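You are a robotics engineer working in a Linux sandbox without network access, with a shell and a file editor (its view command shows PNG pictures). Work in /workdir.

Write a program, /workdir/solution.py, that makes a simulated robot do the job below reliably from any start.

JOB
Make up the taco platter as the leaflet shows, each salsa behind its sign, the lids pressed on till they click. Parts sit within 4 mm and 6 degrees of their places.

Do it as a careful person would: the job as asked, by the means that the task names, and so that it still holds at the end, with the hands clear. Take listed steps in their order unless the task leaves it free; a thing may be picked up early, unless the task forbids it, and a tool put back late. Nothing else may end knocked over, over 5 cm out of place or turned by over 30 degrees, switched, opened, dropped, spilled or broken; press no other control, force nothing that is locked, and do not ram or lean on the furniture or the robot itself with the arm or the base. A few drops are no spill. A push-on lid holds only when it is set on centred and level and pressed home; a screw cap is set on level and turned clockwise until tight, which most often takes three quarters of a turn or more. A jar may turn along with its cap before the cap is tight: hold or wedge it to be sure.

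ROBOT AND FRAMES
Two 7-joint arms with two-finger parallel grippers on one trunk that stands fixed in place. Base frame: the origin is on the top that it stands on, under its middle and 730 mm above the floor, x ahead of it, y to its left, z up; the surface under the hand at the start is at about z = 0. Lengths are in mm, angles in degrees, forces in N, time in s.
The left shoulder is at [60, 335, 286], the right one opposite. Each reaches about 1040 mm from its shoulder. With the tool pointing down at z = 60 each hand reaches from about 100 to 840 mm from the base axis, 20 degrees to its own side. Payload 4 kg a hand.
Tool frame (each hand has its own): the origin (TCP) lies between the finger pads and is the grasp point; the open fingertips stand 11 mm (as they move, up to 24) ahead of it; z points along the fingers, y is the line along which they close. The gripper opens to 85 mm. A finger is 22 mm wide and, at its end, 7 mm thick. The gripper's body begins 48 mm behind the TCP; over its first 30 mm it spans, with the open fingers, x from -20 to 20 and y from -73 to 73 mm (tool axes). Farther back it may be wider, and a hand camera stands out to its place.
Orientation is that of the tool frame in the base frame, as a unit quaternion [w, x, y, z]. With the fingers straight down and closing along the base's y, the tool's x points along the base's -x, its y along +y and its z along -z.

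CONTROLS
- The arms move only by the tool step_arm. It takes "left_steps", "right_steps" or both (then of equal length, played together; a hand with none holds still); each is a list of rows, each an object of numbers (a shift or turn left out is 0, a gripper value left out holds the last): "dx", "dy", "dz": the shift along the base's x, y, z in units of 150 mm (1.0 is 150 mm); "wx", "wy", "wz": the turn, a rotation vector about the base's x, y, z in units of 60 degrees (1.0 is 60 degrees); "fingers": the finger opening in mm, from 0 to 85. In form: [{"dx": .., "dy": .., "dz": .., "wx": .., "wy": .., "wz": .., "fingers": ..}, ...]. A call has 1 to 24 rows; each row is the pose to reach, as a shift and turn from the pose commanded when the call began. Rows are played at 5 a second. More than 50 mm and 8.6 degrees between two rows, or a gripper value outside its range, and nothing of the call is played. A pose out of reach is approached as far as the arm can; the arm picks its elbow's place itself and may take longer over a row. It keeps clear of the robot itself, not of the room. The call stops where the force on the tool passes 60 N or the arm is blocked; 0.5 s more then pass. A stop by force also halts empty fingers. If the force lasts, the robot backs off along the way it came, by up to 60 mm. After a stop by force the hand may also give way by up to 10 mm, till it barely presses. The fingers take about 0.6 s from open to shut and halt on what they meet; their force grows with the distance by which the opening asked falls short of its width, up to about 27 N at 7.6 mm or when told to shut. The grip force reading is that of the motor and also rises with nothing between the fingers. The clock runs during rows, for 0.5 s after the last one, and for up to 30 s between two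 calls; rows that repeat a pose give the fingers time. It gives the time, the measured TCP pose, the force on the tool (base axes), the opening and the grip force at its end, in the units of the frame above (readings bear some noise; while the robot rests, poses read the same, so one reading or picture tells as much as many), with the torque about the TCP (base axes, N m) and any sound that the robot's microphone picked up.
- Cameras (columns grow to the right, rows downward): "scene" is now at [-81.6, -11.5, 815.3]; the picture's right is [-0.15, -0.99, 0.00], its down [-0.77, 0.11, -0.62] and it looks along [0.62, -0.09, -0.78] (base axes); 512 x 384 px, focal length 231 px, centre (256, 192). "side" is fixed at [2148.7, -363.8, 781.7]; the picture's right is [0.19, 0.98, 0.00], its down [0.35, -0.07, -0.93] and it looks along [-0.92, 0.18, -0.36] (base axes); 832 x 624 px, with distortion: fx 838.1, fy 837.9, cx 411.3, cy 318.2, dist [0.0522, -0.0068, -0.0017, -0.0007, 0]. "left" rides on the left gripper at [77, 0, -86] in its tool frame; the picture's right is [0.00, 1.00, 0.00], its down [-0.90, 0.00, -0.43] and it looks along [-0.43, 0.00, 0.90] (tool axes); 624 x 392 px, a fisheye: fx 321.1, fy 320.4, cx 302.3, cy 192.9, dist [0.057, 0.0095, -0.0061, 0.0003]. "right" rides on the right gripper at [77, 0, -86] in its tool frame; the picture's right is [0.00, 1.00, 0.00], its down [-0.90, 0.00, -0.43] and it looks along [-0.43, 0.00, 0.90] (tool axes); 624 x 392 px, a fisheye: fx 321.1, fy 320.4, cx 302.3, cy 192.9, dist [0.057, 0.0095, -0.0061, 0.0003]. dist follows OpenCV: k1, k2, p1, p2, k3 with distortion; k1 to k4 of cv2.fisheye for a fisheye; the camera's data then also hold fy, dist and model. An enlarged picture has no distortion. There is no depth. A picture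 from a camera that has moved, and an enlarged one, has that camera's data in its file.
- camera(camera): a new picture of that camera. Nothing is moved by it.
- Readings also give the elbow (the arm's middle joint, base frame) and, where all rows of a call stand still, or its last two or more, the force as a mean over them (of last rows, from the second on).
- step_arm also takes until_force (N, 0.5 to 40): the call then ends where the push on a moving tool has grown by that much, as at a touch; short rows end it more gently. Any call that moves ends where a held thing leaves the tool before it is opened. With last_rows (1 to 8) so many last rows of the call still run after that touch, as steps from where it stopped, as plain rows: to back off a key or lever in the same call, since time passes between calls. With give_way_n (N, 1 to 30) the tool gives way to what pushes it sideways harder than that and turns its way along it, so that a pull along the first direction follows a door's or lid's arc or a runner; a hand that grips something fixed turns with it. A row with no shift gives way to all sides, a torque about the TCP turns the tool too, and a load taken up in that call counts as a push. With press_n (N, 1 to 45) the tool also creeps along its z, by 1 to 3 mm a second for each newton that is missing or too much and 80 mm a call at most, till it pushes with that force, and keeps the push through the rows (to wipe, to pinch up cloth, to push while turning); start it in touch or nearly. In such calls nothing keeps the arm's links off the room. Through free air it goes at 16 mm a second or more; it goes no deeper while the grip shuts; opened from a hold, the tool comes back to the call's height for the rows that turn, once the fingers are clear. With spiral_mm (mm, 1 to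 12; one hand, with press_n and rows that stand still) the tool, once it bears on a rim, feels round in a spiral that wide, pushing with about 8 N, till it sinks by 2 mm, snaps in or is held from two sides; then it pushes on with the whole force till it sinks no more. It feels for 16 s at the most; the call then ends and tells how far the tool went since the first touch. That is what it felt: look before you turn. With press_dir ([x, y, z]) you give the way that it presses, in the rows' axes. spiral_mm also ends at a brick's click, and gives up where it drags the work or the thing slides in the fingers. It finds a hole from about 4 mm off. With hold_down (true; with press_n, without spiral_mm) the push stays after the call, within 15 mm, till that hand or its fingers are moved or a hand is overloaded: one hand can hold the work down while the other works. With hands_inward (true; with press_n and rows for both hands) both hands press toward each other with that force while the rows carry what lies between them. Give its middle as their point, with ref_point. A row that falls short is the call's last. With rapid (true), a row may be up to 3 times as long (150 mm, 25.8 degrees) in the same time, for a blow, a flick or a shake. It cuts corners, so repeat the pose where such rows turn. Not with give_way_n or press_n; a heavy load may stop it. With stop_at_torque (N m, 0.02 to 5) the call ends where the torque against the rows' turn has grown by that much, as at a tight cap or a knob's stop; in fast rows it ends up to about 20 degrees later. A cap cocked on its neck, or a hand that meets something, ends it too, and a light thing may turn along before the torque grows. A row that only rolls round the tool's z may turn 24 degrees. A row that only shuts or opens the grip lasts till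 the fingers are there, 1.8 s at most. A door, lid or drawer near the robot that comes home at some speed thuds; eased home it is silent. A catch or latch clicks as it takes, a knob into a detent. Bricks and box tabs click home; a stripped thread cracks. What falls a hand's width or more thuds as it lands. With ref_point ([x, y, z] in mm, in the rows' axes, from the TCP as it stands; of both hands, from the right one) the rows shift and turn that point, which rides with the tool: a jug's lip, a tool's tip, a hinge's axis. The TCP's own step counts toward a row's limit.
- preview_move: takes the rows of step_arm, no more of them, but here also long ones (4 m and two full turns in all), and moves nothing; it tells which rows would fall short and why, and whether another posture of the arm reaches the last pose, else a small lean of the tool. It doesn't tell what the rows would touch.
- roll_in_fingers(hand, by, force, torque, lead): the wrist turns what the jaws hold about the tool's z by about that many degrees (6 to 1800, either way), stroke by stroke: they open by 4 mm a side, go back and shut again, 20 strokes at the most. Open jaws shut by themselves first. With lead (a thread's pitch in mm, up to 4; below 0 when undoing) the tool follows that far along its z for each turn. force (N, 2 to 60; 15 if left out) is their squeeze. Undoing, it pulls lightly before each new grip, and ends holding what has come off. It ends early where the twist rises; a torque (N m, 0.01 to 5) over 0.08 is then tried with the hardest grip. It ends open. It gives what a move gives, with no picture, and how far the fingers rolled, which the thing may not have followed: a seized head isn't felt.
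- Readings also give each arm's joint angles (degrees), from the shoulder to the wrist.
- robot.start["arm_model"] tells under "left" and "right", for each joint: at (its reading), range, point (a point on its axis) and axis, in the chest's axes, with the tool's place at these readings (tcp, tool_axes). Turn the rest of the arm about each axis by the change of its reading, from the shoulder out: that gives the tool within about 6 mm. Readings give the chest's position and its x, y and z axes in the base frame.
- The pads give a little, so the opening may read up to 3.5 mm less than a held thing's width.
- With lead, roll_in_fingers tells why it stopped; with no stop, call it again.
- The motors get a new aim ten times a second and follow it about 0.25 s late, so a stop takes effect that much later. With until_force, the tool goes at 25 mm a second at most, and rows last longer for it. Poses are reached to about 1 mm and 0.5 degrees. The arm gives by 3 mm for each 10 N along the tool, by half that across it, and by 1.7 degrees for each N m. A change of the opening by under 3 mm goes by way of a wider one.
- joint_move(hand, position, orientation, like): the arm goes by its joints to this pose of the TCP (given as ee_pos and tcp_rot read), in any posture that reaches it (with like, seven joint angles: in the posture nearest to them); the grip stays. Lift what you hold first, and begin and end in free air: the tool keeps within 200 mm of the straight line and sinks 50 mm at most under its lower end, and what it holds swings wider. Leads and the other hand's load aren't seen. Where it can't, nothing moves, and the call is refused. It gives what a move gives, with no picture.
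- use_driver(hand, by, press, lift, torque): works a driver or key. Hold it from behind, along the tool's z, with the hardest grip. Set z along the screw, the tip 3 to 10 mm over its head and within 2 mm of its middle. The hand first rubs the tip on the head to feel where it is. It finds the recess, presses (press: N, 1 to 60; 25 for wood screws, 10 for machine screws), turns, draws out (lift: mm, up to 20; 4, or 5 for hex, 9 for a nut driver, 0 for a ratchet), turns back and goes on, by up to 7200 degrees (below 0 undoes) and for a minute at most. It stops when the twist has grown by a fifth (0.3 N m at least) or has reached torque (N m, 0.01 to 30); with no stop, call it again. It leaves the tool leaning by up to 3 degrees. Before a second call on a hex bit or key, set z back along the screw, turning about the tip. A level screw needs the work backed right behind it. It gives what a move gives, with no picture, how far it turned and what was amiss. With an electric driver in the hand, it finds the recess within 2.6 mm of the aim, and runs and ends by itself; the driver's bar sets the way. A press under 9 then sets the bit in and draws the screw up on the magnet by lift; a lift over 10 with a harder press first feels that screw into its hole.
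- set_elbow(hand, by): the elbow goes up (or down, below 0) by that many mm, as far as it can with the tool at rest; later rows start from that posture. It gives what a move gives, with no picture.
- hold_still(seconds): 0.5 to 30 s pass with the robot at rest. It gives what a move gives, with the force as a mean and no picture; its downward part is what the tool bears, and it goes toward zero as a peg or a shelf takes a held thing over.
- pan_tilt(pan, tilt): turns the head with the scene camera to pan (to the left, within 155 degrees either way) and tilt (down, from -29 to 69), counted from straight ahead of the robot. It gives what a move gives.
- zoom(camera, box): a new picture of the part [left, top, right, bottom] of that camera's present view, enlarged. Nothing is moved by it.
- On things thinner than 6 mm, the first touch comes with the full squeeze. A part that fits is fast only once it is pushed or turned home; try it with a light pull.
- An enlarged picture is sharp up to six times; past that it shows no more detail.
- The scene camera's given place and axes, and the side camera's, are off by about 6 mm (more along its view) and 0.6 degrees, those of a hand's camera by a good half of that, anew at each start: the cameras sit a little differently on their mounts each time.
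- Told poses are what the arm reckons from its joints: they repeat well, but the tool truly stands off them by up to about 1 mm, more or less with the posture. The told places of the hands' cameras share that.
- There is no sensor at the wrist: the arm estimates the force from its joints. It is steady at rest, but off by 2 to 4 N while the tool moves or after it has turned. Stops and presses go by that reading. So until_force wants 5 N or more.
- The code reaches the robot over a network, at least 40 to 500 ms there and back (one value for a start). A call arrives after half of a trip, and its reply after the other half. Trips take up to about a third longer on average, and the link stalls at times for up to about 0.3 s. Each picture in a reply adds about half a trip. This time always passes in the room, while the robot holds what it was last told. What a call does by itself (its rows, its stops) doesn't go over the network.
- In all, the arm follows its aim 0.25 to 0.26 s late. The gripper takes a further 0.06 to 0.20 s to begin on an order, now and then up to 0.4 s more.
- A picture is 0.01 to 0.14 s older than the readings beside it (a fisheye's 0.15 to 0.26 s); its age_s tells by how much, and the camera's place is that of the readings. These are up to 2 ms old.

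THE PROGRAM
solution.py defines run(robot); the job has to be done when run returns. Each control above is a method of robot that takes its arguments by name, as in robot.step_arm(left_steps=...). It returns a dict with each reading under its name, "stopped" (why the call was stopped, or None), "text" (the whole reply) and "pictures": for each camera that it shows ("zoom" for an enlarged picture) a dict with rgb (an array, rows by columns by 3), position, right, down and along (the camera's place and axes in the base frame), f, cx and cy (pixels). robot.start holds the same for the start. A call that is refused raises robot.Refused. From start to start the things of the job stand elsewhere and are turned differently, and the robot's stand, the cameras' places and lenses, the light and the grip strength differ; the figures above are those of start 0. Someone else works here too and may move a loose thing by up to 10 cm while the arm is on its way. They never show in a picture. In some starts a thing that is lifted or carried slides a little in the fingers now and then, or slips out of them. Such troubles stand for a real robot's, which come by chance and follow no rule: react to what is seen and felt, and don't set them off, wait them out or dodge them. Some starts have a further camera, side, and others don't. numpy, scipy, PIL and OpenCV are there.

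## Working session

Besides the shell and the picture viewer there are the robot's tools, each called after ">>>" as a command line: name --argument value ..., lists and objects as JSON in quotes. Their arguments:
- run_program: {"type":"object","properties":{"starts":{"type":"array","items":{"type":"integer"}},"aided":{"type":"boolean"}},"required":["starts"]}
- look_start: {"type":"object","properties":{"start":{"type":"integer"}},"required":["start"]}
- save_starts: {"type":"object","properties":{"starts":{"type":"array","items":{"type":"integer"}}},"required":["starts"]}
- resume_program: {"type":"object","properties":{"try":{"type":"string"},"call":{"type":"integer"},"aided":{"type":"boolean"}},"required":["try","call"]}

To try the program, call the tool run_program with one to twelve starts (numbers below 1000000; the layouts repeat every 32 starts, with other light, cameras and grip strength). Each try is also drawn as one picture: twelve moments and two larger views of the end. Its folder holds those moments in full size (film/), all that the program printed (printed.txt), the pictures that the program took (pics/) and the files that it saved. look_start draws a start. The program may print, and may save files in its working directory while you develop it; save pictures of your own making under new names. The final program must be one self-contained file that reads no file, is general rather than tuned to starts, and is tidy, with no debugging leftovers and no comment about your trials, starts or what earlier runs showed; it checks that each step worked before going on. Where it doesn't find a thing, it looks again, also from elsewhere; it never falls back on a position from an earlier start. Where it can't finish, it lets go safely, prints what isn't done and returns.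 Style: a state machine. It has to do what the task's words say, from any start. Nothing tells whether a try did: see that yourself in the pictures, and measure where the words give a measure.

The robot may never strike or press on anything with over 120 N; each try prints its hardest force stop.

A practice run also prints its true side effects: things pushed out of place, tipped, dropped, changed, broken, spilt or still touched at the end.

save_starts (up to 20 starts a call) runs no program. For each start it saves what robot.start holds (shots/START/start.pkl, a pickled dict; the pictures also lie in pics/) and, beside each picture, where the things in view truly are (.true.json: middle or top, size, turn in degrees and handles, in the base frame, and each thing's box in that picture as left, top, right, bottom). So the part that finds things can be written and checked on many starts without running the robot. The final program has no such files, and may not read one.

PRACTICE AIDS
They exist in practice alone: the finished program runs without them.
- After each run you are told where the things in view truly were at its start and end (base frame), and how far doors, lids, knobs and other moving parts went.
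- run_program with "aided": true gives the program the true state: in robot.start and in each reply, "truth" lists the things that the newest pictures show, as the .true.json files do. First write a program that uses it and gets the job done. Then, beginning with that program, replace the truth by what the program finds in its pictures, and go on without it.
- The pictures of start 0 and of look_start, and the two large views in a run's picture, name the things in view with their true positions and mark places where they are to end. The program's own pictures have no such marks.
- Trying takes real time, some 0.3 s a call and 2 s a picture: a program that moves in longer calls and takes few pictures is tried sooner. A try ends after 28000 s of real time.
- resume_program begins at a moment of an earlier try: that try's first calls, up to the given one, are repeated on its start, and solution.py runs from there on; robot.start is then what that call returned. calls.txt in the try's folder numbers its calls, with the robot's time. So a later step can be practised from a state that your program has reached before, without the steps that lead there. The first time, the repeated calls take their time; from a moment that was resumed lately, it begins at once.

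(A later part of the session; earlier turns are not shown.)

```bash
cd /workdir && cat src/c_parts.py src/d_arm.py
```

```text
# ---------------------------------------------------------------- the parts of the kit

MAT_TOP, BOARD_TOP = 12.0, 28.0
SALSAS = ("red", "green", "orange", "white")
STATIONS = (-111.0, -37.0, 37.0, 111.0)
RACK_AT, RAIL_AT = (-48.0, -42.0), (52.0, 0.0)
RACK_PINS, RAIL_PINS, PIN_HEIGHT = 113.0, 150.0, 16.0
VALLEYS = (-66.5, 0.0, 66.5)
RINGS = ((-80.0, 128.0), (-18.0, 128.0))
SLOT_X, SLOT_HEIGHT = 99.0, 11.0
LID_SEAT = 33.0

BRIGHT, DARK = np.full(3, 1 / 3), np.full(3, -1 / 3)
TINTS = {"red": (1, -0.6, -0.4), "green": (0, 1, -1), "orange": (0.8, 0, -0.8), "white": BRIGHT}


def box_corners(x, y, z):
    return np.array([[a, b, c] for a in x for b in y for c in z], float)


def drum_corners(profile, centre=(0, 0, 0)):
    return np.vstack([spokes(16) * radius * 1.01 + height * Z + centre for radius, height in profile])


def disc_points(radius, height):
    return np.vstack([spokes(12) * radius, spokes(6) * radius / 2]) + height * Z


def board_outline():
    """The origin is the middle of the board's top; x runs toward the sign slots."""
    shape = Outline()
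    steel, wood = (-0.5, 0, 1), (1, 0, -1)
    for x, y in RINGS:
        shape.circle((x, y, 7), 25.0, 36, tint=steel)
        shape.circle((x, y, 7), 20.2, 36, hollow=True, tint=steel)
    for (x, y), half in ((RACK_AT, RACK_PINS), (RAIL_AT, RAIL_PINS)):
        for side in (-1, 1):
            shape.circle((x, y + side * half, PIN_HEIGHT), 2.46, 20, tint=Z)
    for side in (-1, 1):
        shape.line((side * 109.6, -165, -2.2), (side * 109.6, 165, -2.2), 30, 0.2 * Z - side * X, inward=-side * X, tint=wood)
        shape.line((-105, side * 169.6, -2.2), (105, side * 169.6, -2.2), 24, 0.2 * Z - side * Y, inward=-side * Y, tint=wood)
        for y in STATIONS:
            x = SLOT_X + side * 2.27
            shape.line((x, y - 25, SLOT_HEIGHT), (x, y + 25, SLOT_HEIGHT), 12, inward=side * X, tint=X)
            x = SLOT_X + side * 6.13
            shape.line((x, y - 25, SLOT_HEIGHT), (x, y + 25, SLOT_HEIGHT), 8, side * X, inward=-side * X, tint=X)
            end = y + side * 26.3
            shape.line((SLOT_X - 1.8, end, SLOT_HEIGHT), (SLOT_X + 1.8, end, SLOT_HEIGHT), 4, inward=side * Y, tint=X)
    for y in STATIONS:
        shape.solid(box_corners((SLOT_X - 6, SLOT_X + 6), (y - 30, y + 30), (0, SLOT_HEIGHT - 0.5)))
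    return shape


def leaflet_outline():
    """The origin is the middle of the card's lower edge; x is the way that it faces, z runs up it."""
    shape = Outline()
    for side in (-1, 1):
        shape.line((0, side * 210, 5), (0, side * 210, 290), 24, X, inward=-side * Y, tint=BRIGHT)
    shape.line((0, -205, 0), (0, 205, 0), 36, X, inward=Z, tint=BRIGHT)
    (y0, y1), (z0, z1) = PLAN_VIEW
    for y, side in ((y0, 1), (y1, -1)):
        shape.line((0, y, z0), (0, y, z1), 12, X, inward=side * Y, tint=DARK)
    for z, side in ((z0, 1), (z1, -1)):
        shape.line((0, y0, z), (0, y1, z), 16, X, inward=side * Z, tint=DARK)
    return shape


# The leaflet's drawing "from above": its extent in y and z, and the middles of its four cups.
PLAN_VIEW = ((47.0, 153.5), (11.5, 80.0))
DRAWN_CUPS = [(0.0, 100.2 + 0.313 * y, 29.5) for y in STATIONS]
LEAFLET_LEAN = 30.0


class Kind:
    """What all things of one kind share. The origin is the middle of the underside.

    They are gripped along their y, `width` across, with the pads about one of `grip_at` and the
    fingertips down to `floor`; `squeeze` is how much less than that width the fingers are asked for.
    """
    name, colour, round, soft = "", None, False, True
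    width, grip_at, floor, squeeze = 0.0, (), 0.0, 10.0
    most_lean, least_support = 30.0, 0.45

    def __init__(self):
        self.outline = Outline()
        self.hulls = self.build(self.outline)
        self.planes = [hull_planes(hull) for hull in self.hulls]
        self.corners = np.vstack(self.hulls)
        self.middle = (self.corners.min(0) + self.corners.max(0)) / 2
        self.radius = float(np.linalg.norm(self.corners - self.middle, axis=1).max())
        self.height = float(self.corners[:, 2].max())

    def build(self, shape):
        """Fills in the outline and returns the corners of the convex pieces."""
        raise NotImplementedError

    def tilts(self):
        """The ways in which it may rest, apart from turns about the vertical."""
        return [np.eye(3)]

    def spins(self):
        """The turns about its own axis that leave it looking the same."""
        return np.arange(0, 360, 15 if self.round else 180)

    def attitudes(self):
        step = min(20.0, np.degrees(6.0 / self.radius))
        found = []
        for tilt in self.tilts():
            upright = abs(tilt[2, 2]) > 0.999
            for yaw in [0.0] if upright and self.round else np.arange(0, 180 if upright else 360, step):
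                rotation = turn(Z, yaw) @ tilt
                middle = rotation @ self.middle
                found.append(frame((-middle[0], -middle[1], -(self.corners @ rotation[2]).min()), rotation))
        return found


class Rack(Kind):
    name, width, grip_at, floor = "rack", 34.0, ((0, -33.2, 18), (0, 33.2, 18)), 8.0
    soft, most_lean, least_support = False, 18.0, 0.35

    def build(self, shape):
        hulls = [box_corners((-40, 40), (-123, 123), (0, 3))]
        for side in (-1, 1):
            shape.line((side * 39.8, -123, 2.8), (side * 39.8, 123, 2.8), 40, Z, side * X)
            shape.line((-40, side * 123, 2.8), (40, side * 123, 2.8), 14, Z, side * Y)
            shape.circle((0, side * RACK_PINS, 2.8), 5.0, 20, hollow=True, tint=BRIGHT)
            for tops, feet in (((21.7, 44.6), (14.5, 52.0)), ((88.4, 102.1), (80.8, 102.6))):
                section = [(side * y, z) for ys, z in ((tops, 30.6), (feet, 2.8)) for y in ys]
                hulls.append(np.array([(x, y, z) for x in (-39.2, 39.2) for y, z in section]))
                shape.solid(hulls[-1])
                for top, foot, way in zip(tops, feet, (-side, side)):
                    flank = unit((0, way * 28, abs(top - foot)))
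                    shape.line((-39, side * top, 30.6), (39, side * top, 30.6), 10, Z, flank)
                    shape.line((-39, side * foot, 2.8), (39, side * foot, 2.8), 10, flank)
                    for end in (-1, 1):
                        shape.line((end * 39.2, side * top, 30.6), (end * 39.2, side * foot, 2.8), 3, end * X, flank)
                for end in (-1, 1):
                    shape.line((end * 39.2, side * tops[0], 30.6), (end * 39.2, side * tops[1], 30.6), 4, Z, end * X)
                shape.patch([(x, side * np.mean(tops), 31) for x in (-25, 0, 25)], Z, "pale")
        return hulls

    def tilts(self):
        return [np.eye(3), turn(Y, 9)]


class Rail(Kind):
    name, width, grip_at, floor = "rail", 26.0, ((0, 0, 10),), 3.0
    soft, most_lean = False, 22.0

    def build(self, shape):
        for side in (-1, 1):
            shape.line((side * 29.9, -162, 14.2), (side * 29.9, 162, 14.2), 44, Z, inward=-side * X, tint=DARK)
            shape.line((-30, side * 162, 14.2), (30, side * 162, 14.2), 12, Z, inward=-side * Y, tint=DARK)
            shape.line((side * 29.9, -162, 0), (side * 29.9, 162, 0), 44, side * X, inward=Z, tint=DARK)
            shape.circle((0, side * RAIL_PINS, 14.2), 4.65, 16, hollow=True, tint=BRIGHT)
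            shape.patch([(x, side * y, 14) for x in (-20, 20) for y in (0, 74, 140)], Z, "black")
        for y in STATIONS:
            shape.circle((0, y, 14.2), 24.6, 32)
        return [box_corners((-30, 30), (-162, 162), (0, 14))]


class Taco(Kind):
    name, width, grip_at, floor, squeeze = "taco", 44.0, ((0, 0, 47),), 33.0, 6.0
    most_lean, least_support = 20.0, 0.4

    def build(self, shape):
        angles = np.radians(np.linspace(10, 170, 36))
        x, z = 59.6 * np.cos(angles), 4.1 + 47.1 * np.sin(angles) ** 1.21
        half, rim = 11.4 + 0.21 * z, unit(np.column_stack([x / 60, 0 * x, z / 45 + 0.3]))
        hull = [box_corners((-61.5, 61.5), (-11.4, 11.4), (0,))]
        for side in (-1, 1):
            wall = unit((0, side, -0.21))
            outer, inner = (np.column_stack([x, side * (half - inset), z]) for inset in (0, 2.1))
            shape.add(outer, np.gradient(outer, axis=0), rim, wall, inward=-side * Y - 0.5 * rim, tint=(0.5, 0.5, 0))
            shape.add(inner, np.gradient(inner, axis=0), rim, inward=side * Y, tint=(0.5, 0.5, 0))
            shape.line((side * 61.8, -9, 2.3), (side * 61.8, 9, 2.3), 6, unit((side, 0, 0.6)), inward=-side * X, tint=(0.5, 0.5, 0))
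            shape.line((-58, side * 11.6, 1), (58, side * 11.6, 1), 20, unit((0, side, -0.5)), inward=Z, tint=(1, 0, -1))
            shape.patch(outer[6:-6:3] - side * Y, Z, "shell")
            shape.patch([(a, side * (11.4 + 0.21 * c), c) for a in (-30, -15, 0, 15, 30) for c in (15, 24, 33)], wall, "shell")
            hull.append(outer[::5])
        shape.solid([(0.85 * a, side * (8 + 0.18 * c), 0.85 * c) for a, c in zip(x[::5], z[::5]) for side in (-1, 1)])
        shape.patch([(a, b, 38) for a in (-30, -15, 0, 15, 30) for b in (-5, 5)], Z, "filling")
        return [np.vstack(hull + [[(0, -22, 51), (0, 22, 51)]])]

    def tilts(self):
        return [np.eye(3), turn(X, 78)]


class Lime(Kind):
    name, round, width, grip_at, floor = "lime", True, 46.0, ((0, 0, 21),), 10.0
    most_lean = 30.0

    def build(self, shape):
        shape.circle((0, 0, 24.2), 21.5, 40, tint=(0.5, 0, 0.5))
        shape.circle((0, 0, 24.2), 18.8, 40, hollow=True, tint=Z)
        shape.circle((0, 0, 24.0), 22.95, 40, Z, tint=(0, 1, -1))
        shape.patch(disc_points(14, 24), Z, "lime")
        return [drum_corners([(6, 0), (17, 7), (22, 16), (23, 24)])]

    def tilts(self):
        return [np.eye(3), turn(X, 22), turn(X, 42)]


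class Cup(Kind):
    name, round, width, grip_at, floor = "cup", True, 54.0, ((0, 0, 39),), 23.0
    most_lean, least_support = 40.0, 0.4

    def __init__(self, colour):
        self.colour = colour
        super().__init__()

    def build(self, shape):
        tint = TINTS[self.colour]
        shape.circle((0, 0, 32.5), 25.7, 64, tint=tint)
        shape.circle((0, 0, 42.1), 26.5, 32, Z, (1, 0))
        shape.circle((0, 0, 0), 21.8, 28, 0 * Z, (1, -0.1))
        shape.lathe([(21.8, 0), (22.8, 8), (23.8, 16), (24.8, 24), (25.8, 32)])
        shape.patch(disc_points(19, 32.7), Z, self.colour)
        return [drum_corners([(22, 0), (27, 42)])]

    def tilts(self):
        return [np.eye(3), turn(X, 20), turn(X, 83)]


class Lid(Kind):
    name, round, width, grip_at, floor = "lid", True, 58.0, ((0, 0, 10),), 1.5
    most_lean, least_support = 36.0, 0.55

    def build(self, shape):
        shape.circle((0, 0, 11.8), 24.9, 48, hollow=True, tint=BRIGHT)
        shape.circle((0, 0, 11.4), 29.0, 48, tint=BRIGHT)
        shape.patch(spokes(20) * 26.7 + 11.8 * Z, Z, "white")
        return [drum_corners([(29, 0), (29, 12)])]


class Sign(Kind):
    name, width, grip_at, floor = "sign", 50.0, ((0, 0, 35),), 21.0
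    most_lean = 42.0

    def __init__(self, colour):
        self.colour = colour
        super().__init__()

    def build(self, shape):
        tint = TINTS[self.colour]
        for side in (-1, 1):
            x, face = side * 1.5, side * X
            shape.line((x, -25, 44), (x, 25, 44), 20, Z, face)
            shape.line((x, -25, 0), (x, 25, 0), 20, face, inward=Z, tint=tint)
            for end in (-1, 1):
                shape.line((x, end * 25, 0), (x, end * 25, 44), 16, face, end * Y)
            shape.line((-1.5, side * 25, 44), (1.5, side * 25, 44), 3, inward=-side * Y, tint=tint)
            shape.patch([(x, y, 39) for y in (-18, -6, 6, 18)], face, "pale" if self.colour == "white" else self.colour)
        shape.patch([(0, y, 44) for y in (-15, -5, 5, 15)], Z, self.colour)
        return [box_corners((-1.5, 1.5), (-25, 25), (0, 44))]


BOARD, LEAFLET = board_outline(), leaflet_outline()
RACK, RAIL, TACO, LIME, LID = Rack(), Rail(), Taco(), Lime(), Lid()
CUPS = {colour: Cup(colour) for colour in SALSAS}
SIGNS = {colour: Sign(colour) for colour in SALSAS}


# ---------------------------------------------------------------- arms and hand cameras

UPPER_ARM, FOREARM, WRIST_TO_TCP = 420.8, 314.4, 309.5
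DOWN = np.diag([1.0, -1.0, -1.0])
ROW_UNITS = np.array([150.0] * 3 + [60.0] * 3)


class Setback(Exception):
    """A step did not go as planned; the robot is safe and may try again."""


def tip_depth(opening):
    """How far the fingertips stand ahead of the TCP at an opening."""
    return 11.0 + np.sqrt(57.5 ** 2 - (opening / 2 - 5.5) ** 2) - 44.0


def aimed(yaw, lean=0.0):
    """The tool pointing down with its camera toward `yaw`, its fingers leaning that way by `lean`."""
    return turn(Z, yaw) @ turn(Y, -lean) @ DOWN


def lean_and_yaw(rotation):
    """Splits a tool's rotation into a lean (a rotation vector in the yawed frame) and a yaw."""
    lean = turn_between(-Z, rotation[:, 2])
    yaw = azimuth(lean.T @ rotation[:, 0])
    return rotation_vector(lean) @ turn(Z, yaw), yaw


def gripper_hulls(opening, margin):
    """The corners of the gripper's convex pieces in the tool frame; sections list (y, z, half of x)."""
    tip, y = tip_depth(opening), opening / 2
    pad = [(y, tip, 11), (y + 7.5, tip, 11), (y + 14, tip - 20, 11), (y + 15, tip - 38, 14), (y, tip - 38, 11)]
    inner = [(y + 2, tip - 38, 19), (y + 16, tip - 36, 19), (20, -68, 19), (6, -68, 19)]
    outer = [(y + 12, tip - 38, 14), (y + 30, tip - 47, 14), (71, -66, 14), (40, -70, 14)]
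    palm = [(0, -50, 20), (30, -58, 20), (45, -75, 30), (0, -66, 36), (0, -75, 36)]
    hulls = [np.array([(end * half, side * a, b) for a, b, half in section for end in (-1, 1)])
             for side in (-1, 1) for section in (pad, inner, outer, palm)]
    return [hull + margin * np.sign(hull - hull.mean(0)) for hull in hulls]


def gripper_balls(opening):
    """Balls (x, y, z, radius) in the tool frame that stand for the fingers, hand, camera and wrist."""
    tip = tip_depth(opening)
    section = [(1, 1, 1), (6.5, 1, 1), (4, 9, 4), (5, 16, 4), (9, 24, 5), (9, 33, 6), (22, 50, 8)]
    balls = [(x * (11 - radius + 4 * (back > 30)), side * (opening / 2 + y), tip - back, radius)
             for y, back, radius in section for x in (-1, 0, 1) for side in (-1, 1)]
    balls += [(0, y, z, 20) for y in (-53, -20, 20, 53) for z in (-68, -90)]
    balls += [(0, 0, z, 46) for z in (-112, -150, -190, -230, -270, -310)]
    balls += [(x, y, -104, 20) for x in (50, 82) for y in (-28, 0, 28)]
    return np.array(balls, float)


class Rig:
    """The robot with its latest readings."""

    def __init__(self, robot):
        self.robot = robot
        self.readings = dict(robot.start)
        self.hands = {side: Hand(self, side) for side in ("left", "right")}

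    def call(self, control, **arguments):
        reply = getattr(self.robot, control)(**arguments)
        self.readings.update(reply, heard=reply.get("heard"))
        return reply


class Hand:
    """One arm with its gripper and its camera."""

    def __init__(self, rig, side):
        self.rig, self.side = rig, side
        self.outward = 1.0 if side == "left" else -1.0
        start = rig.robot.start
        self.shoulder = np.array(start["chest position"]) + start["arm_model"][side]["point"][1]
        self.lens = Shot(start["pictures"][side])
        self.camera_in_tool = inverse(self.tool) @ self.lens.told
        self.mount = np.eye(4)
        self.gains = np.ones(3)
        self.aim = self.tool

    def reading(self, name):
        return self.rig.readings[f"{self.side}_{name}"]

    @property
    def tool(self):
        w, x, y, z = self.reading("tcp_rot")
        return frame(self.reading("ee_pos"), Rotation.from_quat([x, y, z, w]).as_matrix())

    @property
    def opening(self):
        return float(self.reading("width"))

    @property
    def force(self):
        return np.array(self.reading("wrist_force"), float)

    # -- posture

    def joints_at(self, tool):
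        """The elbow and the wrist for a tool pose, with the elbow as high as it goes."""
        wrist = tool[:3, 3] - WRIST_TO_TCP * tool[:3, 2]
        line = wrist - self.shoulder
        span = np.clip(np.linalg.norm(line), 120.0, UPPER_ARM + FOREARM - 0.1)
        along = (UPPER_ARM ** 2 - FOREARM ** 2 + span ** 2) / (2 * span)
        up = unit(Z - unit(line) * unit(line)[2])
        return self.shoulder + unit(line) * along + up * np.sqrt(max(UPPER_ARM ** 2 - along ** 2, 0)), wrist

    def bearing(self, tool):
        return azimuth(tool[:3, 3] - WRIST_TO_TCP * tool[:3, 2] - self.shoulder)

    def twist(self, tool):
        """The tool's yaw from the way that the arm points; the last joint ends near 180 either way."""
        return wrapped(lean_and_yaw(tool[:3, :3])[1] - self.bearing(tool))

    def strain(self, tool):
        """Zero for an easy posture, above 1 for one that the arm cannot be trusted to take."""
        elbow, wrist = self.joints_at(tool)
        span = np.linalg.norm(wrist - self.shoulder)
        bend = angle_between(wrist - elbow, tool[:3, 2])
        across = -self.outward * (0.4 * tool[1, 3] + 0.6 * wrist[1])
        return max(0.0, (span - 672) / 42, (335 - span) / 62, (bend - 98) / 14, (abs(self.twist(tool)) - 125) / 43,
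                   (across - 140) / 70)

    def arm_balls(self, tool):
        elbow, wrist = self.joints_at(tool)
        links = [np.linspace(self.shoulder, elbow, 5)[2:], np.linspace(elbow, wrist, 7)[1:]]
        return np.column_stack([np.vstack(links), np.full(9, 58.0)])

    def lift_elbow(self):
        if self.joints_at(self.tool)[0][2] - self.reading("elbow")[2] > 22:
            self.rig.call("set_elbow", hand=self.side, by=150)
            self.aim = self.tool

    # -- moving

    def between(self, start, goal, pace=40.0, swing=7.5, twist=None):
        """Poses from after `start` to `goal`; the yaw goes the way round that the last joint allows."""
        (lean_a, yaw_a), (lean_b, yaw_b) = lean_and_yaw(start[:3, :3]), lean_and_yaw(goal[:3, :3])
        twist = self.twist(start) if twist is None else twist
        yaw = self.twist(goal) - twist + wrapped(self.bearing(goal) - self.bearing(start))
        if abs(wrapped(yaw_b - yaw_a)) < 6:
            yaw = wrapped(yaw_b - yaw_a)
        shift = goal[:3, 3] - start[:3, 3]
        count = int(max(np.linalg.norm(shift) / pace, (abs(yaw) + np.linalg.norm(lean_b - lean_a)) / swing)) + 1
        return [frame(start[:3, 3] + t * shift, turn(Z, yaw_a + t * yaw) @ turn(lean_a + t * (lean_b - lean_a), 1.0) @ DOWN)
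                for t in np.arange(1, count + 1) / count]

    def through(self, waypoints, pace=40.0):
        """Poses from where the tool is, through the waypoints."""
        poses = [self.tool]
        joint = -self.outward * self.reading("joint angles")[6]
        twist = joint + wrapped(self.twist(self.tool) - joint)
        for goal in waypoints:
            start = poses[-1]
            poses += [start] * (len(poses) > 1) + self.between(start, goal, pace, twist=twist)
            same_yaw = abs(wrapped(self.twist(goal) - twist)) < 6
            twist = twist + wrapped(self.twist(goal) - twist) if same_yaw else self.twist(goal)
        return poses[1:]

    def play(self, poses, fingers=None, rest=1, **options):
        """Plays poses as rows; returns the last reply, which tells of any stop.

        Rows count from the commanded pose, which `aim` follows. The arm settles up to 1 mm off
        that pose by chance, so the measured pose only draws `aim` a little toward itself.
        """
        poses = list(poses) + [poses[-1]] * rest
        while poses:
            batch, poses = poses[:22], poses[22:]
            rows = [dict(zip(("dx", "dy", "dz", "wx", "wy", "wz"), map(float, step_between(self.aim, pose) / ROW_UNITS)))
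                    for pose in batch]
            if fingers is not None:
                rows = [dict(row, fingers=float(np.clip(fingers, 0, 85))) for row in rows]
            reply = self.rig.call("step_arm", **{f"{self.side}_steps": rows}, **options)
            miss = step_between(batch[-1], self.tool)
            if reply["stopped"] or np.abs(miss).max() > 6:
                self.aim = self.tool
                break
            self.aim = stepped(batch[-1], 0.3 * miss)
        return reply

    def move(self, *waypoints, fingers=None, pace=40.0, rest=1):
        reply = self.play(self.through(waypoints, pace), fingers, rest)
        if reply["stopped"]:
            raise Setback(f"the {self.side} arm was stopped: {reply['stopped']}")
        self.confirm(waypoints[-1])

    def confirm(self, goal):
        if np.abs(step_between(goal, self.tool)).max() > 6:
            raise Setback(f"the {self.side} arm fell short")

    def trim(self, goal, within=0.5):
        """Repeats a move until the tool has settled close to the pose."""
        for _ in range(3):
            miss = step_between(goal, self.tool)
            if np.abs(miss[:2]).max() < within and abs(miss[2]) < 1.5 * within and np.abs(miss[3:]).max() < 0.6 * within:
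                break
            self.move(goal)

    def feel(self, goal, force, pace=5.0):
        """Goes gently toward a pose; returns whether something was met on the way."""
        met = self.play(self.through([goal], pace), until_force=force)["stopped"]
        if not met:
            self.confirm(goal)
        return bool(met)

    def set_fingers(self, opening):
        return self.play([self.aim], opening, rest=0)

    # -- seeing

    def viewpoint(self, target, distance, yaw, lean=0.0, above=9.0):
        """The tool pose from which the camera sees a point `above` degrees over the picture's middle."""
        rotation = aimed(yaw, lean)
        sight = self.camera_in_tool[:3, :3] @ turn(X, above) @ Z
        return frame(target - rotation @ (self.camera_in_tool[:3, 3] + distance * sight), rotation)

    def look(self, points=None):
        """A picture: enlarged to hold the points, or the camera's whole view."""
        if points is None:
            picture = self.rig.call("camera", camera=self.side)["pictures"][self.side]
        else:
            pixels = self.lens.pixels(carry(inverse(self.tool @ self.camera_in_tool @ self.mount), points))
            low = np.clip(pixels.min(0) - 3, 0, self.lens.size - 40)
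            high = np.clip(pixels.max(0) + 3, low + 40, self.lens.size)
            picture = self.rig.call("zoom", camera=self.side, box=[int(v) for v in np.r_[low, high]])["pictures"]["zoom"]
        shot = Shot(picture, self.mount, self.gains)
        shot.tool = self.tool
        shot.blinds = [hull_planes(carry(self.tool, hull)) for hull in gripper_hulls(self.opening, 1.2)]
        return shot
```

```bash
cd /workdir && cat src/e_world.py src/f_survey.py
```

```text
# ---------------------------------------------------------------- the bench and what is on it

# Extents about the board's middle: (x from, x to), (y from, y to).
BENCH = ((-430.0, 160.0), (-575.0, 548.0))
MAT = ((-240.0, 130.0), (-470.0, 465.0))
COUNTER_Y, COUNTER_TOP = 564.0, 175.0
AREAS = [(x, y) for y in (-370.0, 0.0, 360.0) for x in (-250.0, 10.0)]
AREA_HALF = np.array([175.0, 215.0])


class Solid:
    """A convex obstacle. `slack` is how much nearer than usual the fingers may come to it."""

    def __init__(self, planes, corners, slack=0.0):
        self.planes, self.slack = planes, slack
        self.low, self.high = corners.min(0), corners.max(0)

    @classmethod
    def around(cls, corners, slack=0.0):
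        return cls(hull_planes(corners), corners, slack)


def clearance(solids, balls, enough=40.0):
    """The smallest gap between the balls (x, y, z, radius) and the solids, up to `enough`."""
    least = enough
    for solid in solids:
        outside = np.maximum(solid.low - balls[:, :3], balls[:, :3] - solid.high).max(1) - balls[:, 3]
        near = outside < least - solid.slack
        if near.any():
            gaps = (balls[near, :3] @ solid.planes[:, :3].T + solid.planes[:, 3]).max(1) - balls[near, 3]
            least = min(least, float(np.maximum(gaps, outside[near]).min()) + solid.slack)
    return least


def carry_balls(matrix, balls):
    return np.column_stack([carry(matrix, balls[:, :3]), balls[:, 3]])


class Thing:
    """A loose part: where it was last seen, and whether it has been set in a place."""

    def __init__(self, kind, pose):
        self.kind, self.pose = kind, pose
        self.place = None

    @property
    def middle(self):
        return carry(self.pose, self.kind.middle)

    @property
    def tilt(self):
        return angle_between(self.pose[:3, 2], Z)

    def surroundings(self, margin):
        corners = carry(self.pose, self.kind.corners)
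        return np.vstack([corners + margin * way for way in (X, -X, Y, -Y)])

    def solids(self):
        moved = inverse(self.pose)
        return [Solid(planes @ moved, carry(self.pose, hull)) for planes, hull in zip(self.kind.planes, self.kind.hulls)]


class World:
    """What is known of the bench, and the ways through the air above it."""

    def __init__(self, board):
        self.board = board
        self.leaflet = None
        self.things = []

    def on_board(self, x, y, z=0.0):
        return self.board @ frame((x, y, z))

    def on_bench(self, x, y, height=0.0):
        return carry(self.board, (x, y, height - BOARD_TOP))

    def level_under(self, point):
        x, y, _ = carry(inverse(self.board), point)
        if abs(x) < 110 and abs(y) < 170:
            return BOARD_TOP
        return MAT_TOP if MAT[0][0] < x < MAT[0][1] and MAT[1][0] < y < MAT[1][1] else 0.0

    def fixtures(self):
        def block(x, y, z, slack=0.0):
            return Solid.around(carry(self.board, box_corners(x, y, np.array(z) - BOARD_TOP)), slack)

        solids = [block((-900, BENCH[0][1]), BENCH[1], (-40, 0), 3.0),
                  block(*MAT, (-40, MAT_TOP), 3.0),
                  block((-110, 110), (-170, 170), (-40, BOARD_TOP), 3.0),
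                  block((SLOT_X - 6.5, SLOT_X + 6.5), (-142, 142), (0, BOARD_TOP + SLOT_HEIGHT)),
                  block((-1200, 900), (-900, BENCH[1][0]), (-40, 1500), -4.0),
                  block((-1200, 260), (COUNTER_Y, 1200), (-40, COUNTER_TOP), -4.0),
                  block((-1200, 260), (COUNTER_Y + 45, 1200), (-40, COUNTER_TOP + 100), -4.0)]
        if self.leaflet is None:
            solids.append(block((-520, -300), (-330, 330), (0, 265)))
        else:
            card = carry(self.leaflet, box_corners((0,), (-212, 212), (0, 300)))
            solids.append(Solid.around(np.vstack([card, card * (1, 1, 0) - (0, 0, 5)]), -4.0))
        return solids

    def solids(self, *ignored):
        return self.fixtures() + [solid for thing in self.things if thing not in ignored for solid in thing.solids()]

    def masked(self, shot, *ignored):
        """The shot with the known things, apart from the ignored ones, as blinds."""
        shot = copy.copy(shot)
        shot.blinds = shot.blinds + [solid.planes for thing in self.things if thing not in ignored for solid in thing.solids()]
        return shot

    def travel(self, hand, goal, fingers=None, load=None, ignored=()):
        """Takes the tool to a pose by the lowest clear way. `load` is points held, in the tool frame."""
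        start, solids = hand.tool, self.solids(*ignored)
        body = np.vstack([gripper_balls(opening) for opening in {hand.opening, hand.opening if fingers is None else fingers}])
        if load is not None:
            body = np.vstack([body, np.column_stack([load, np.zeros(len(load))])])

        def room(poses):
            return clearance(solids, np.vstack([part for pose in poses for part in (carry_balls(pose, body), hand.arm_balls(pose))]))

        if room([goal]) < -5:
            raise Setback(f"no room for the {hand.side} hand")
        wanted = min(10.0, room([start]) - 1, room([goal]) - 1)
        limit = max(1.0, hand.strain(start), hand.strain(goal)) + 0.1
        x, y, _ = carry(inverse(self.board), (start[:3, 3] + goal[:3, 3]) / 2)
        open_air = self.on_bench(np.clip(x, -140, -40), np.clip(y, -400, 400), min(start[2, 3], goal[2, 3]))
        detours = [[], [frame(start[:3, 3], goal[:3, :3])], [frame(goal[:3, 3], start[:3, :3])],
                   [frame(open_air, start[:3, :3]), frame(open_air, goal[:3, :3])]]
        best = (-np.inf, None)
        for lift, detour in sorted(itertools.product((0, 15, 30, 50, 75, 105, 140, 190, 260), range(4)),
                                   key=lambda option: option[0] + 35 * option[1]):
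            level = min(start[2, 3], goal[2, 3]) + lift
            way = [shifted(pose, max(level - pose[2, 3], 0) * Z) for pose in [start] + detours[detour] + [goal]] + [goal]
            way = [pose for before, pose in zip([start] + way, way) if not np.allclose(before, pose, atol=1e-3)] or [goal]
            poses = hand.through(way, 20.0)
            merit = room(poses) - 40 * max(0.0, max(hand.strain(pose) for pose in poses) - limit)
            best = max(best, (merit, way), key=lambda option: option[0])
            if merit >= wanted:
                break
        if room(hand.through(best[1], 20.0)) < min(wanted, 0.0) - 2:
            raise Setback(f"no clear way for the {hand.side} hand")
        hand.move(*best[1], fingers=fingers)

    def vantage(self, hand, target, distance, yaws=None, leans=(0, 12, 24, 36), above=9.0):
        """The handiest clear tool pose from which the camera sees a point."""
        solids, body = self.solids(), gripper_balls(85.0)
        now = lean_and_yaw(hand.tool[:3, :3])[1]
        yaws = now + np.arange(-180, 180, 20) if yaws is None else yaws

        def cost(option):
            pose, lean = option
            turning = abs(hand.twist(pose) - hand.twist(hand.tool))
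            room = clearance(solids, np.vstack([carry_balls(pose, body), hand.arm_balls(pose)]))
            return 100 * max(0.0, hand.strain(pose) - 0.6) + 2 * max(0.0, 25 - room) + 0.1 * turning + 0.1 * abs(lean)

        return min(((hand.viewpoint(target, distance, yaw, lean, above), lean) for yaw in yaws for lean in leans), key=cost)[0]


def find_board(shots):
    """The board's rough pose: the best fit of its rectangle to the wood colour in a picture."""
    cell, best = 4.0, (0.0, None)
    x, y = np.meshgrid(np.arange(200, 1000, cell), np.arange(-600, 600, cell), indexing="ij")
    for shot in shots:
        pixels = shot.project(np.stack([x, y, np.full_like(x, BOARD_TOP)], -1))
        rgb, seen = shot.sample(pixels, 0.7), shot.holds(pixels)
        grey = np.median(rgb[seen], axis=0)
        wood = np.float32(has_colour(rgb / grey * 128, "wood") & seen)
        for yaw in np.arange(-20, 21, 2.0):
            grid = np.stack(np.meshgrid(*[np.arange(-60, 61) * cell] * 2, indexing="ij"), -1)
            outside = (np.abs(grid @ turn(Z, yaw)[:2, :2]) - (110, 170)).max(-1)
            kernel = np.float32((outside <= 0) * 1.0 - (outside > 0) * (outside < 30))
            score = cv2.filter2D(wood, -1, kernel / (outside <= 0).sum(), borderType=cv2.BORDER_CONSTANT)
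            at = np.unravel_index(np.argmax(score), score.shape)
            if score[at] > best[0]:
                best = (score[at], frame((x[at], y[at], BOARD_TOP), turn(Z, yaw)))
    return best[1] if best[0] > 0.45 else None


def balance(shot, world):
    """Colour gains that make the mat around the board a middle grey."""
    ring = [world.on_bench(-130, y, MAT_TOP) for y in range(-200, 201, 25)]
    ring += [world.on_bench(x, y, MAT_TOP) for x in range(-110, 111, 20) for y in (-195, 190)]
    ring = np.array(ring)[unblocked(shot, np.array(ring))]
    return np.median(shot.sample(shot.project(ring), 1.5), axis=0) if len(ring) > 8 else None


def judge(kind, shots, pose):
    """How well the pictures bear out a thing at a pose; above zero it counts as seen."""
    edges, count = edge_support(kind.outline, shots, pose)
    if count < 0.12 * len(kind.outline.point):
        return -1.0
    return edges - kind.least_support - 1.5 * max(0.0, 0.7 - colour_support(kind.outline, shots, pose))


def settle(kind, shots, start, world, reaches=(6, 5, 4, 3, 2, 1.5, 1, 1)):
    """Fits a thing that rests somewhere, preferring it level. Returns its merit and its pose."""
    free = fit(kind.outline, shots, start, (8, 8, 6, 8, 8, 6), reaches)
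    options = [(judge(kind, shots, free) - 0.04, free)]
    if angle_between(free[:3, 2], Z) < 25:
        middle = carry(free, kind.middle)
        level = frame(rotation=turn_between(free[:3, 2], Z) @ free[:3, :3])
        level[:3, 3] = middle - level[:3, :3] @ kind.middle
        level[2, 3] = max(world.level_under(middle), min((0, MAT_TOP, BOARD_TOP), key=lambda z: abs(z - level[2, 3])))
        level = fit(kind.outline, shots, level, (8, 8, 1, 0.3, 0.3, 6), reaches[2:])
        options.append((judge(kind, shots, level), level))
    return max(options, key=lambda option: option[0])


def detect(kind, shot, world, centre, half, count):
    """Things of a kind within a rectangle of the bench, as (merit, pose), the likeliest first."""
    plan = Plan(shot, centre[:2] - half - kind.radius, centre[:2] + half + kind.radius, MAT_TOP / 2)
    found = []
    for start in plan.search(kind.outline, kind.attitudes(), count + 5, min(0.6 * kind.radius, 25)):
        merit, pose = settle(kind, [shot], start, world)
        foot = carry(pose, kind.corners)[:, 2].min()
        if merit > 0 and -12 < foot < 70:
            found.append((merit, pose))
    return sorted(found, key=lambda option: -option[0])


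def find_leaflet(shot, world):
    """The leaflet's pose and its order of salsas, or None where they cannot be made out."""
    def posed(x, y, yaw):
        return frame(world.on_bench(x, y, 3.0), world.board[:3, :3] @ turn(Z, yaw) @ turn(Y, -LEAFLET_LEAN))

    grey = cv2.GaussianBlur(shot.rgb.mean(2), (0, 0), 2.0)
    offsets = LEAFLET.inward * np.sign(LEAFLET.tint[:, :1]) * 7.0
    shifts = np.array([(x, y, 0) for x in np.arange(-420, -200, 7.0) for y in np.arange(-200, 201, 7.0)])
    options = []
    for yaw in np.arange(-30, 31, 3.0):
        light, dark = (shot.project(carry(posed(0, 0, yaw), LEAFLET.point + way * offsets)
                                    + (shifts @ world.board[:3, :3].T)[:, None]).astype(np.float32) for way in (1, -1))
        step = cv2.remap(grey, light, None, cv2.INTER_LINEAR) - cv2.remap(grey, dark, None, cv2.INTER_LINEAR)
        score = (np.clip(step, -40, 40) * (shot.holds(light) & shot.holds(dark))).mean(1)
        options.append((score.max(), yaw, shifts[np.argmax(score)]))
    for _, yaw, shift in sorted(options, key=lambda option: -option[0])[:3]:
        pose = fit(LEAFLET, [shot], posed(shift[0], shift[1], yaw), (15, 15, 2, 0.3, 1, 5), (14, 10, 7, 5, 3, 2, 2))
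        cups = carry(pose, DRAWN_CUPS)
        if edge_support(LEAFLET, [shot], pose)[0] < 0.4 or not unblocked(shot, cups).all():
            continue
        colours = shot.sample(shot.project(cups), 1.5)
        colours /= colours.sum(1, keepdims=True)
        inks = np.array([(0.52, 0.26, 0.22), (0.33, 0.44, 0.23), (0.48, 0.34, 0.18), (0.34, 0.34, 0.32)])
        gaps = np.linalg.norm(colours[:, None] - inks, axis=2)
        places, salsas = linear_sum_assignment(gaps)
        if gaps[places, salsas].max() < 0.11:
            return pose, [SALSAS[k] for k in salsas]
    return None


# ---------------------------------------------------------------- getting to know the bench

KIT = [(RACK, 1), (RAIL, 1), (TACO, 3), (LIME, 2), (LID, 4)] + [(kind, 1) for kind in (*CUPS.values(), *SIGNS.values())]


class Scout:
    """Moves the hand cameras about to calibrate them and to find things."""

    def __init__(self, rig):
        self.rig = rig
        self.world = None
        self.order = None
        self.working = None

    def find_bench(self):
        shot = Shot(self.rig.robot.start["pictures"]["scene"])
        for hand in self.rig.hands.values():
            hand.move(shifted(hand.tool, max(0.0, 335 - hand.tool[2, 3]) * Z), fingers=85)
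        board = find_board([shot])
        for pan in (0, 20, -20):
            if board is None:
                self.rig.call("pan_tilt", pan=pan, tilt=50)
                shots = [Shot(self.rig.call("camera", camera="scene")["pictures"]["scene"])]
                board = find_board(shots + [hand.look() for hand in self.rig.hands.values()])
        if board is None:
            raise Setback("the serving board is not in sight")
        self.world = World(board)

    def park(self, hand):
        self.world.travel(hand, frame((335, hand.outward * 365, 370), aimed(0.0)), fingers=85)
        hand.lift_elbow()

    def engage(self, hand):
        """Makes room for a hand by parking the other."""
        if self.working is not hand:
            self.park(next(other for other in self.rig.hands.values() if other is not hand))
            self.working = hand

    def calibrate(self, hand):
        """Finds how the camera truly sits on the hand, from views of the board all round."""
        self.engage(hand)
        world, out, shots = self.world, hand.outward, []
        for x, y, yaw, lean in ((-120, 150, -135, 0), (-70, -10, -75, 0), (-140, -40, -10, 18), (-90, 190, 55, 0)):
            pose = frame(world.on_bench(x, out * y, 245), aimed(out * yaw, lean))
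            while hand.strain(pose) > 0.5 and np.linalg.norm(pose[:2, 3] - hand.shoulder[:2]) > 450:
                pose = shifted(pose, -10 * heading(hand.bearing(pose)))
            world.travel(hand, pose, fingers=85)
            shots.append(hand.look(carry(world.board, box_corners((-115, 115), (-175, 175), (0,)))))
        greys = [grey for grey in (balance(shot, world) for shot in shots) if grey is not None]
        if greys:
            hand.gains = hand.gains * 128 / np.median(greys, axis=0)
        for shot in shots:
            plan = Plan(shot, world.board[:2, 3] - 220, world.board[:2, 3] + 220, BOARD_TOP)
            yaw = azimuth(world.board[:3, 0])
            for start in plan.search(BOARD, [frame(rotation=turn(Z, yaw + k)) for k in range(-4, 5)], 1, 30):
                board = fit(BOARD, shots, start, (8, 8, 0.1, 0.02, 0.02, 2), (8, 6, 5, 4, 3, 2, 2, 1.2, 1, 0.8),
                            mount_spread=(3, 3, 3, 0.4, 0.4, 0.4))
                if edge_support(BOARD, shots, board)[0] > 0.55:
                    world.board = frame(np.r_[board[:2, 3], BOARD_TOP], turn(Z, azimuth(board[:3, 0])))
                    return
                hand.mount[:] = np.eye(4)
        raise Setback(f"the {hand.side} camera could not make out the board")

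    def read_leaflet(self, hand):
        self.engage(hand)
        for x, y in ((-160, 0), (-130, 70), (-130, -70), (-100, 0)):
            self.world.travel(hand, frame(self.world.on_bench(x, y, 250), aimed(0.0, -8.0)), fingers=85)
            found = find_leaflet(hand.look(), self.world)
            if found:
                self.world.leaflet, self.order = found
                return
        raise Setback("the leaflet could not be read")

    def view_area(self, hand, centre, half, distance, yaws=None):
        self.engage(hand)
        self.world.travel(hand, self.world.vantage(hand, centre, distance, yaws), fingers=85)
        return hand.look(centre + box_corners((-half[0], half[0]), (-half[1], half[1]), (0,)))

    def nearer_hand(self, point):
        return min(self.rig.hands.values(), key=lambda hand: np.linalg.norm(point - hand.shoulder))

    def missing(self):
        counts = [(kind, count - sum(thing.kind is kind for thing in self.world.things)) for kind, count in KIT]
        return [(kind, count) for kind, count in counts if count > 0]

    def enter(self, sightings):
        """Takes the best of the (merit, kind, pose) sightings for the things that are missing."""
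        for _, kind, pose in sorted(sightings, key=lambda sighting: -sighting[0]):
            new = Thing(kind, pose)
            core = np.r_[new.middle, 0.0][None]
            taken = clearance([solid for thing in self.world.things for solid in thing.solids()], core) < 8
            if not taken and kind in dict(self.missing()):
                self.world.things.append(new)

    def take_stock(self, areas, yaws):
        """Looks over areas of the bench for whatever is missing."""
        sightings = []
        for x, y in areas:
            centre = self.world.on_bench(x, y, MAT_TOP)
            hand = self.rig.hands["left" if y > 0 else "right"]
            shot = self.view_area(hand, centre, AREA_HALF, 400.0, yaws)
            for kind, count in self.missing():
                sightings += [(merit, kind, pose) for merit, pose in detect(kind, shot, self.world, centre, AREA_HALF, count)]
        self.enter(sightings)
```

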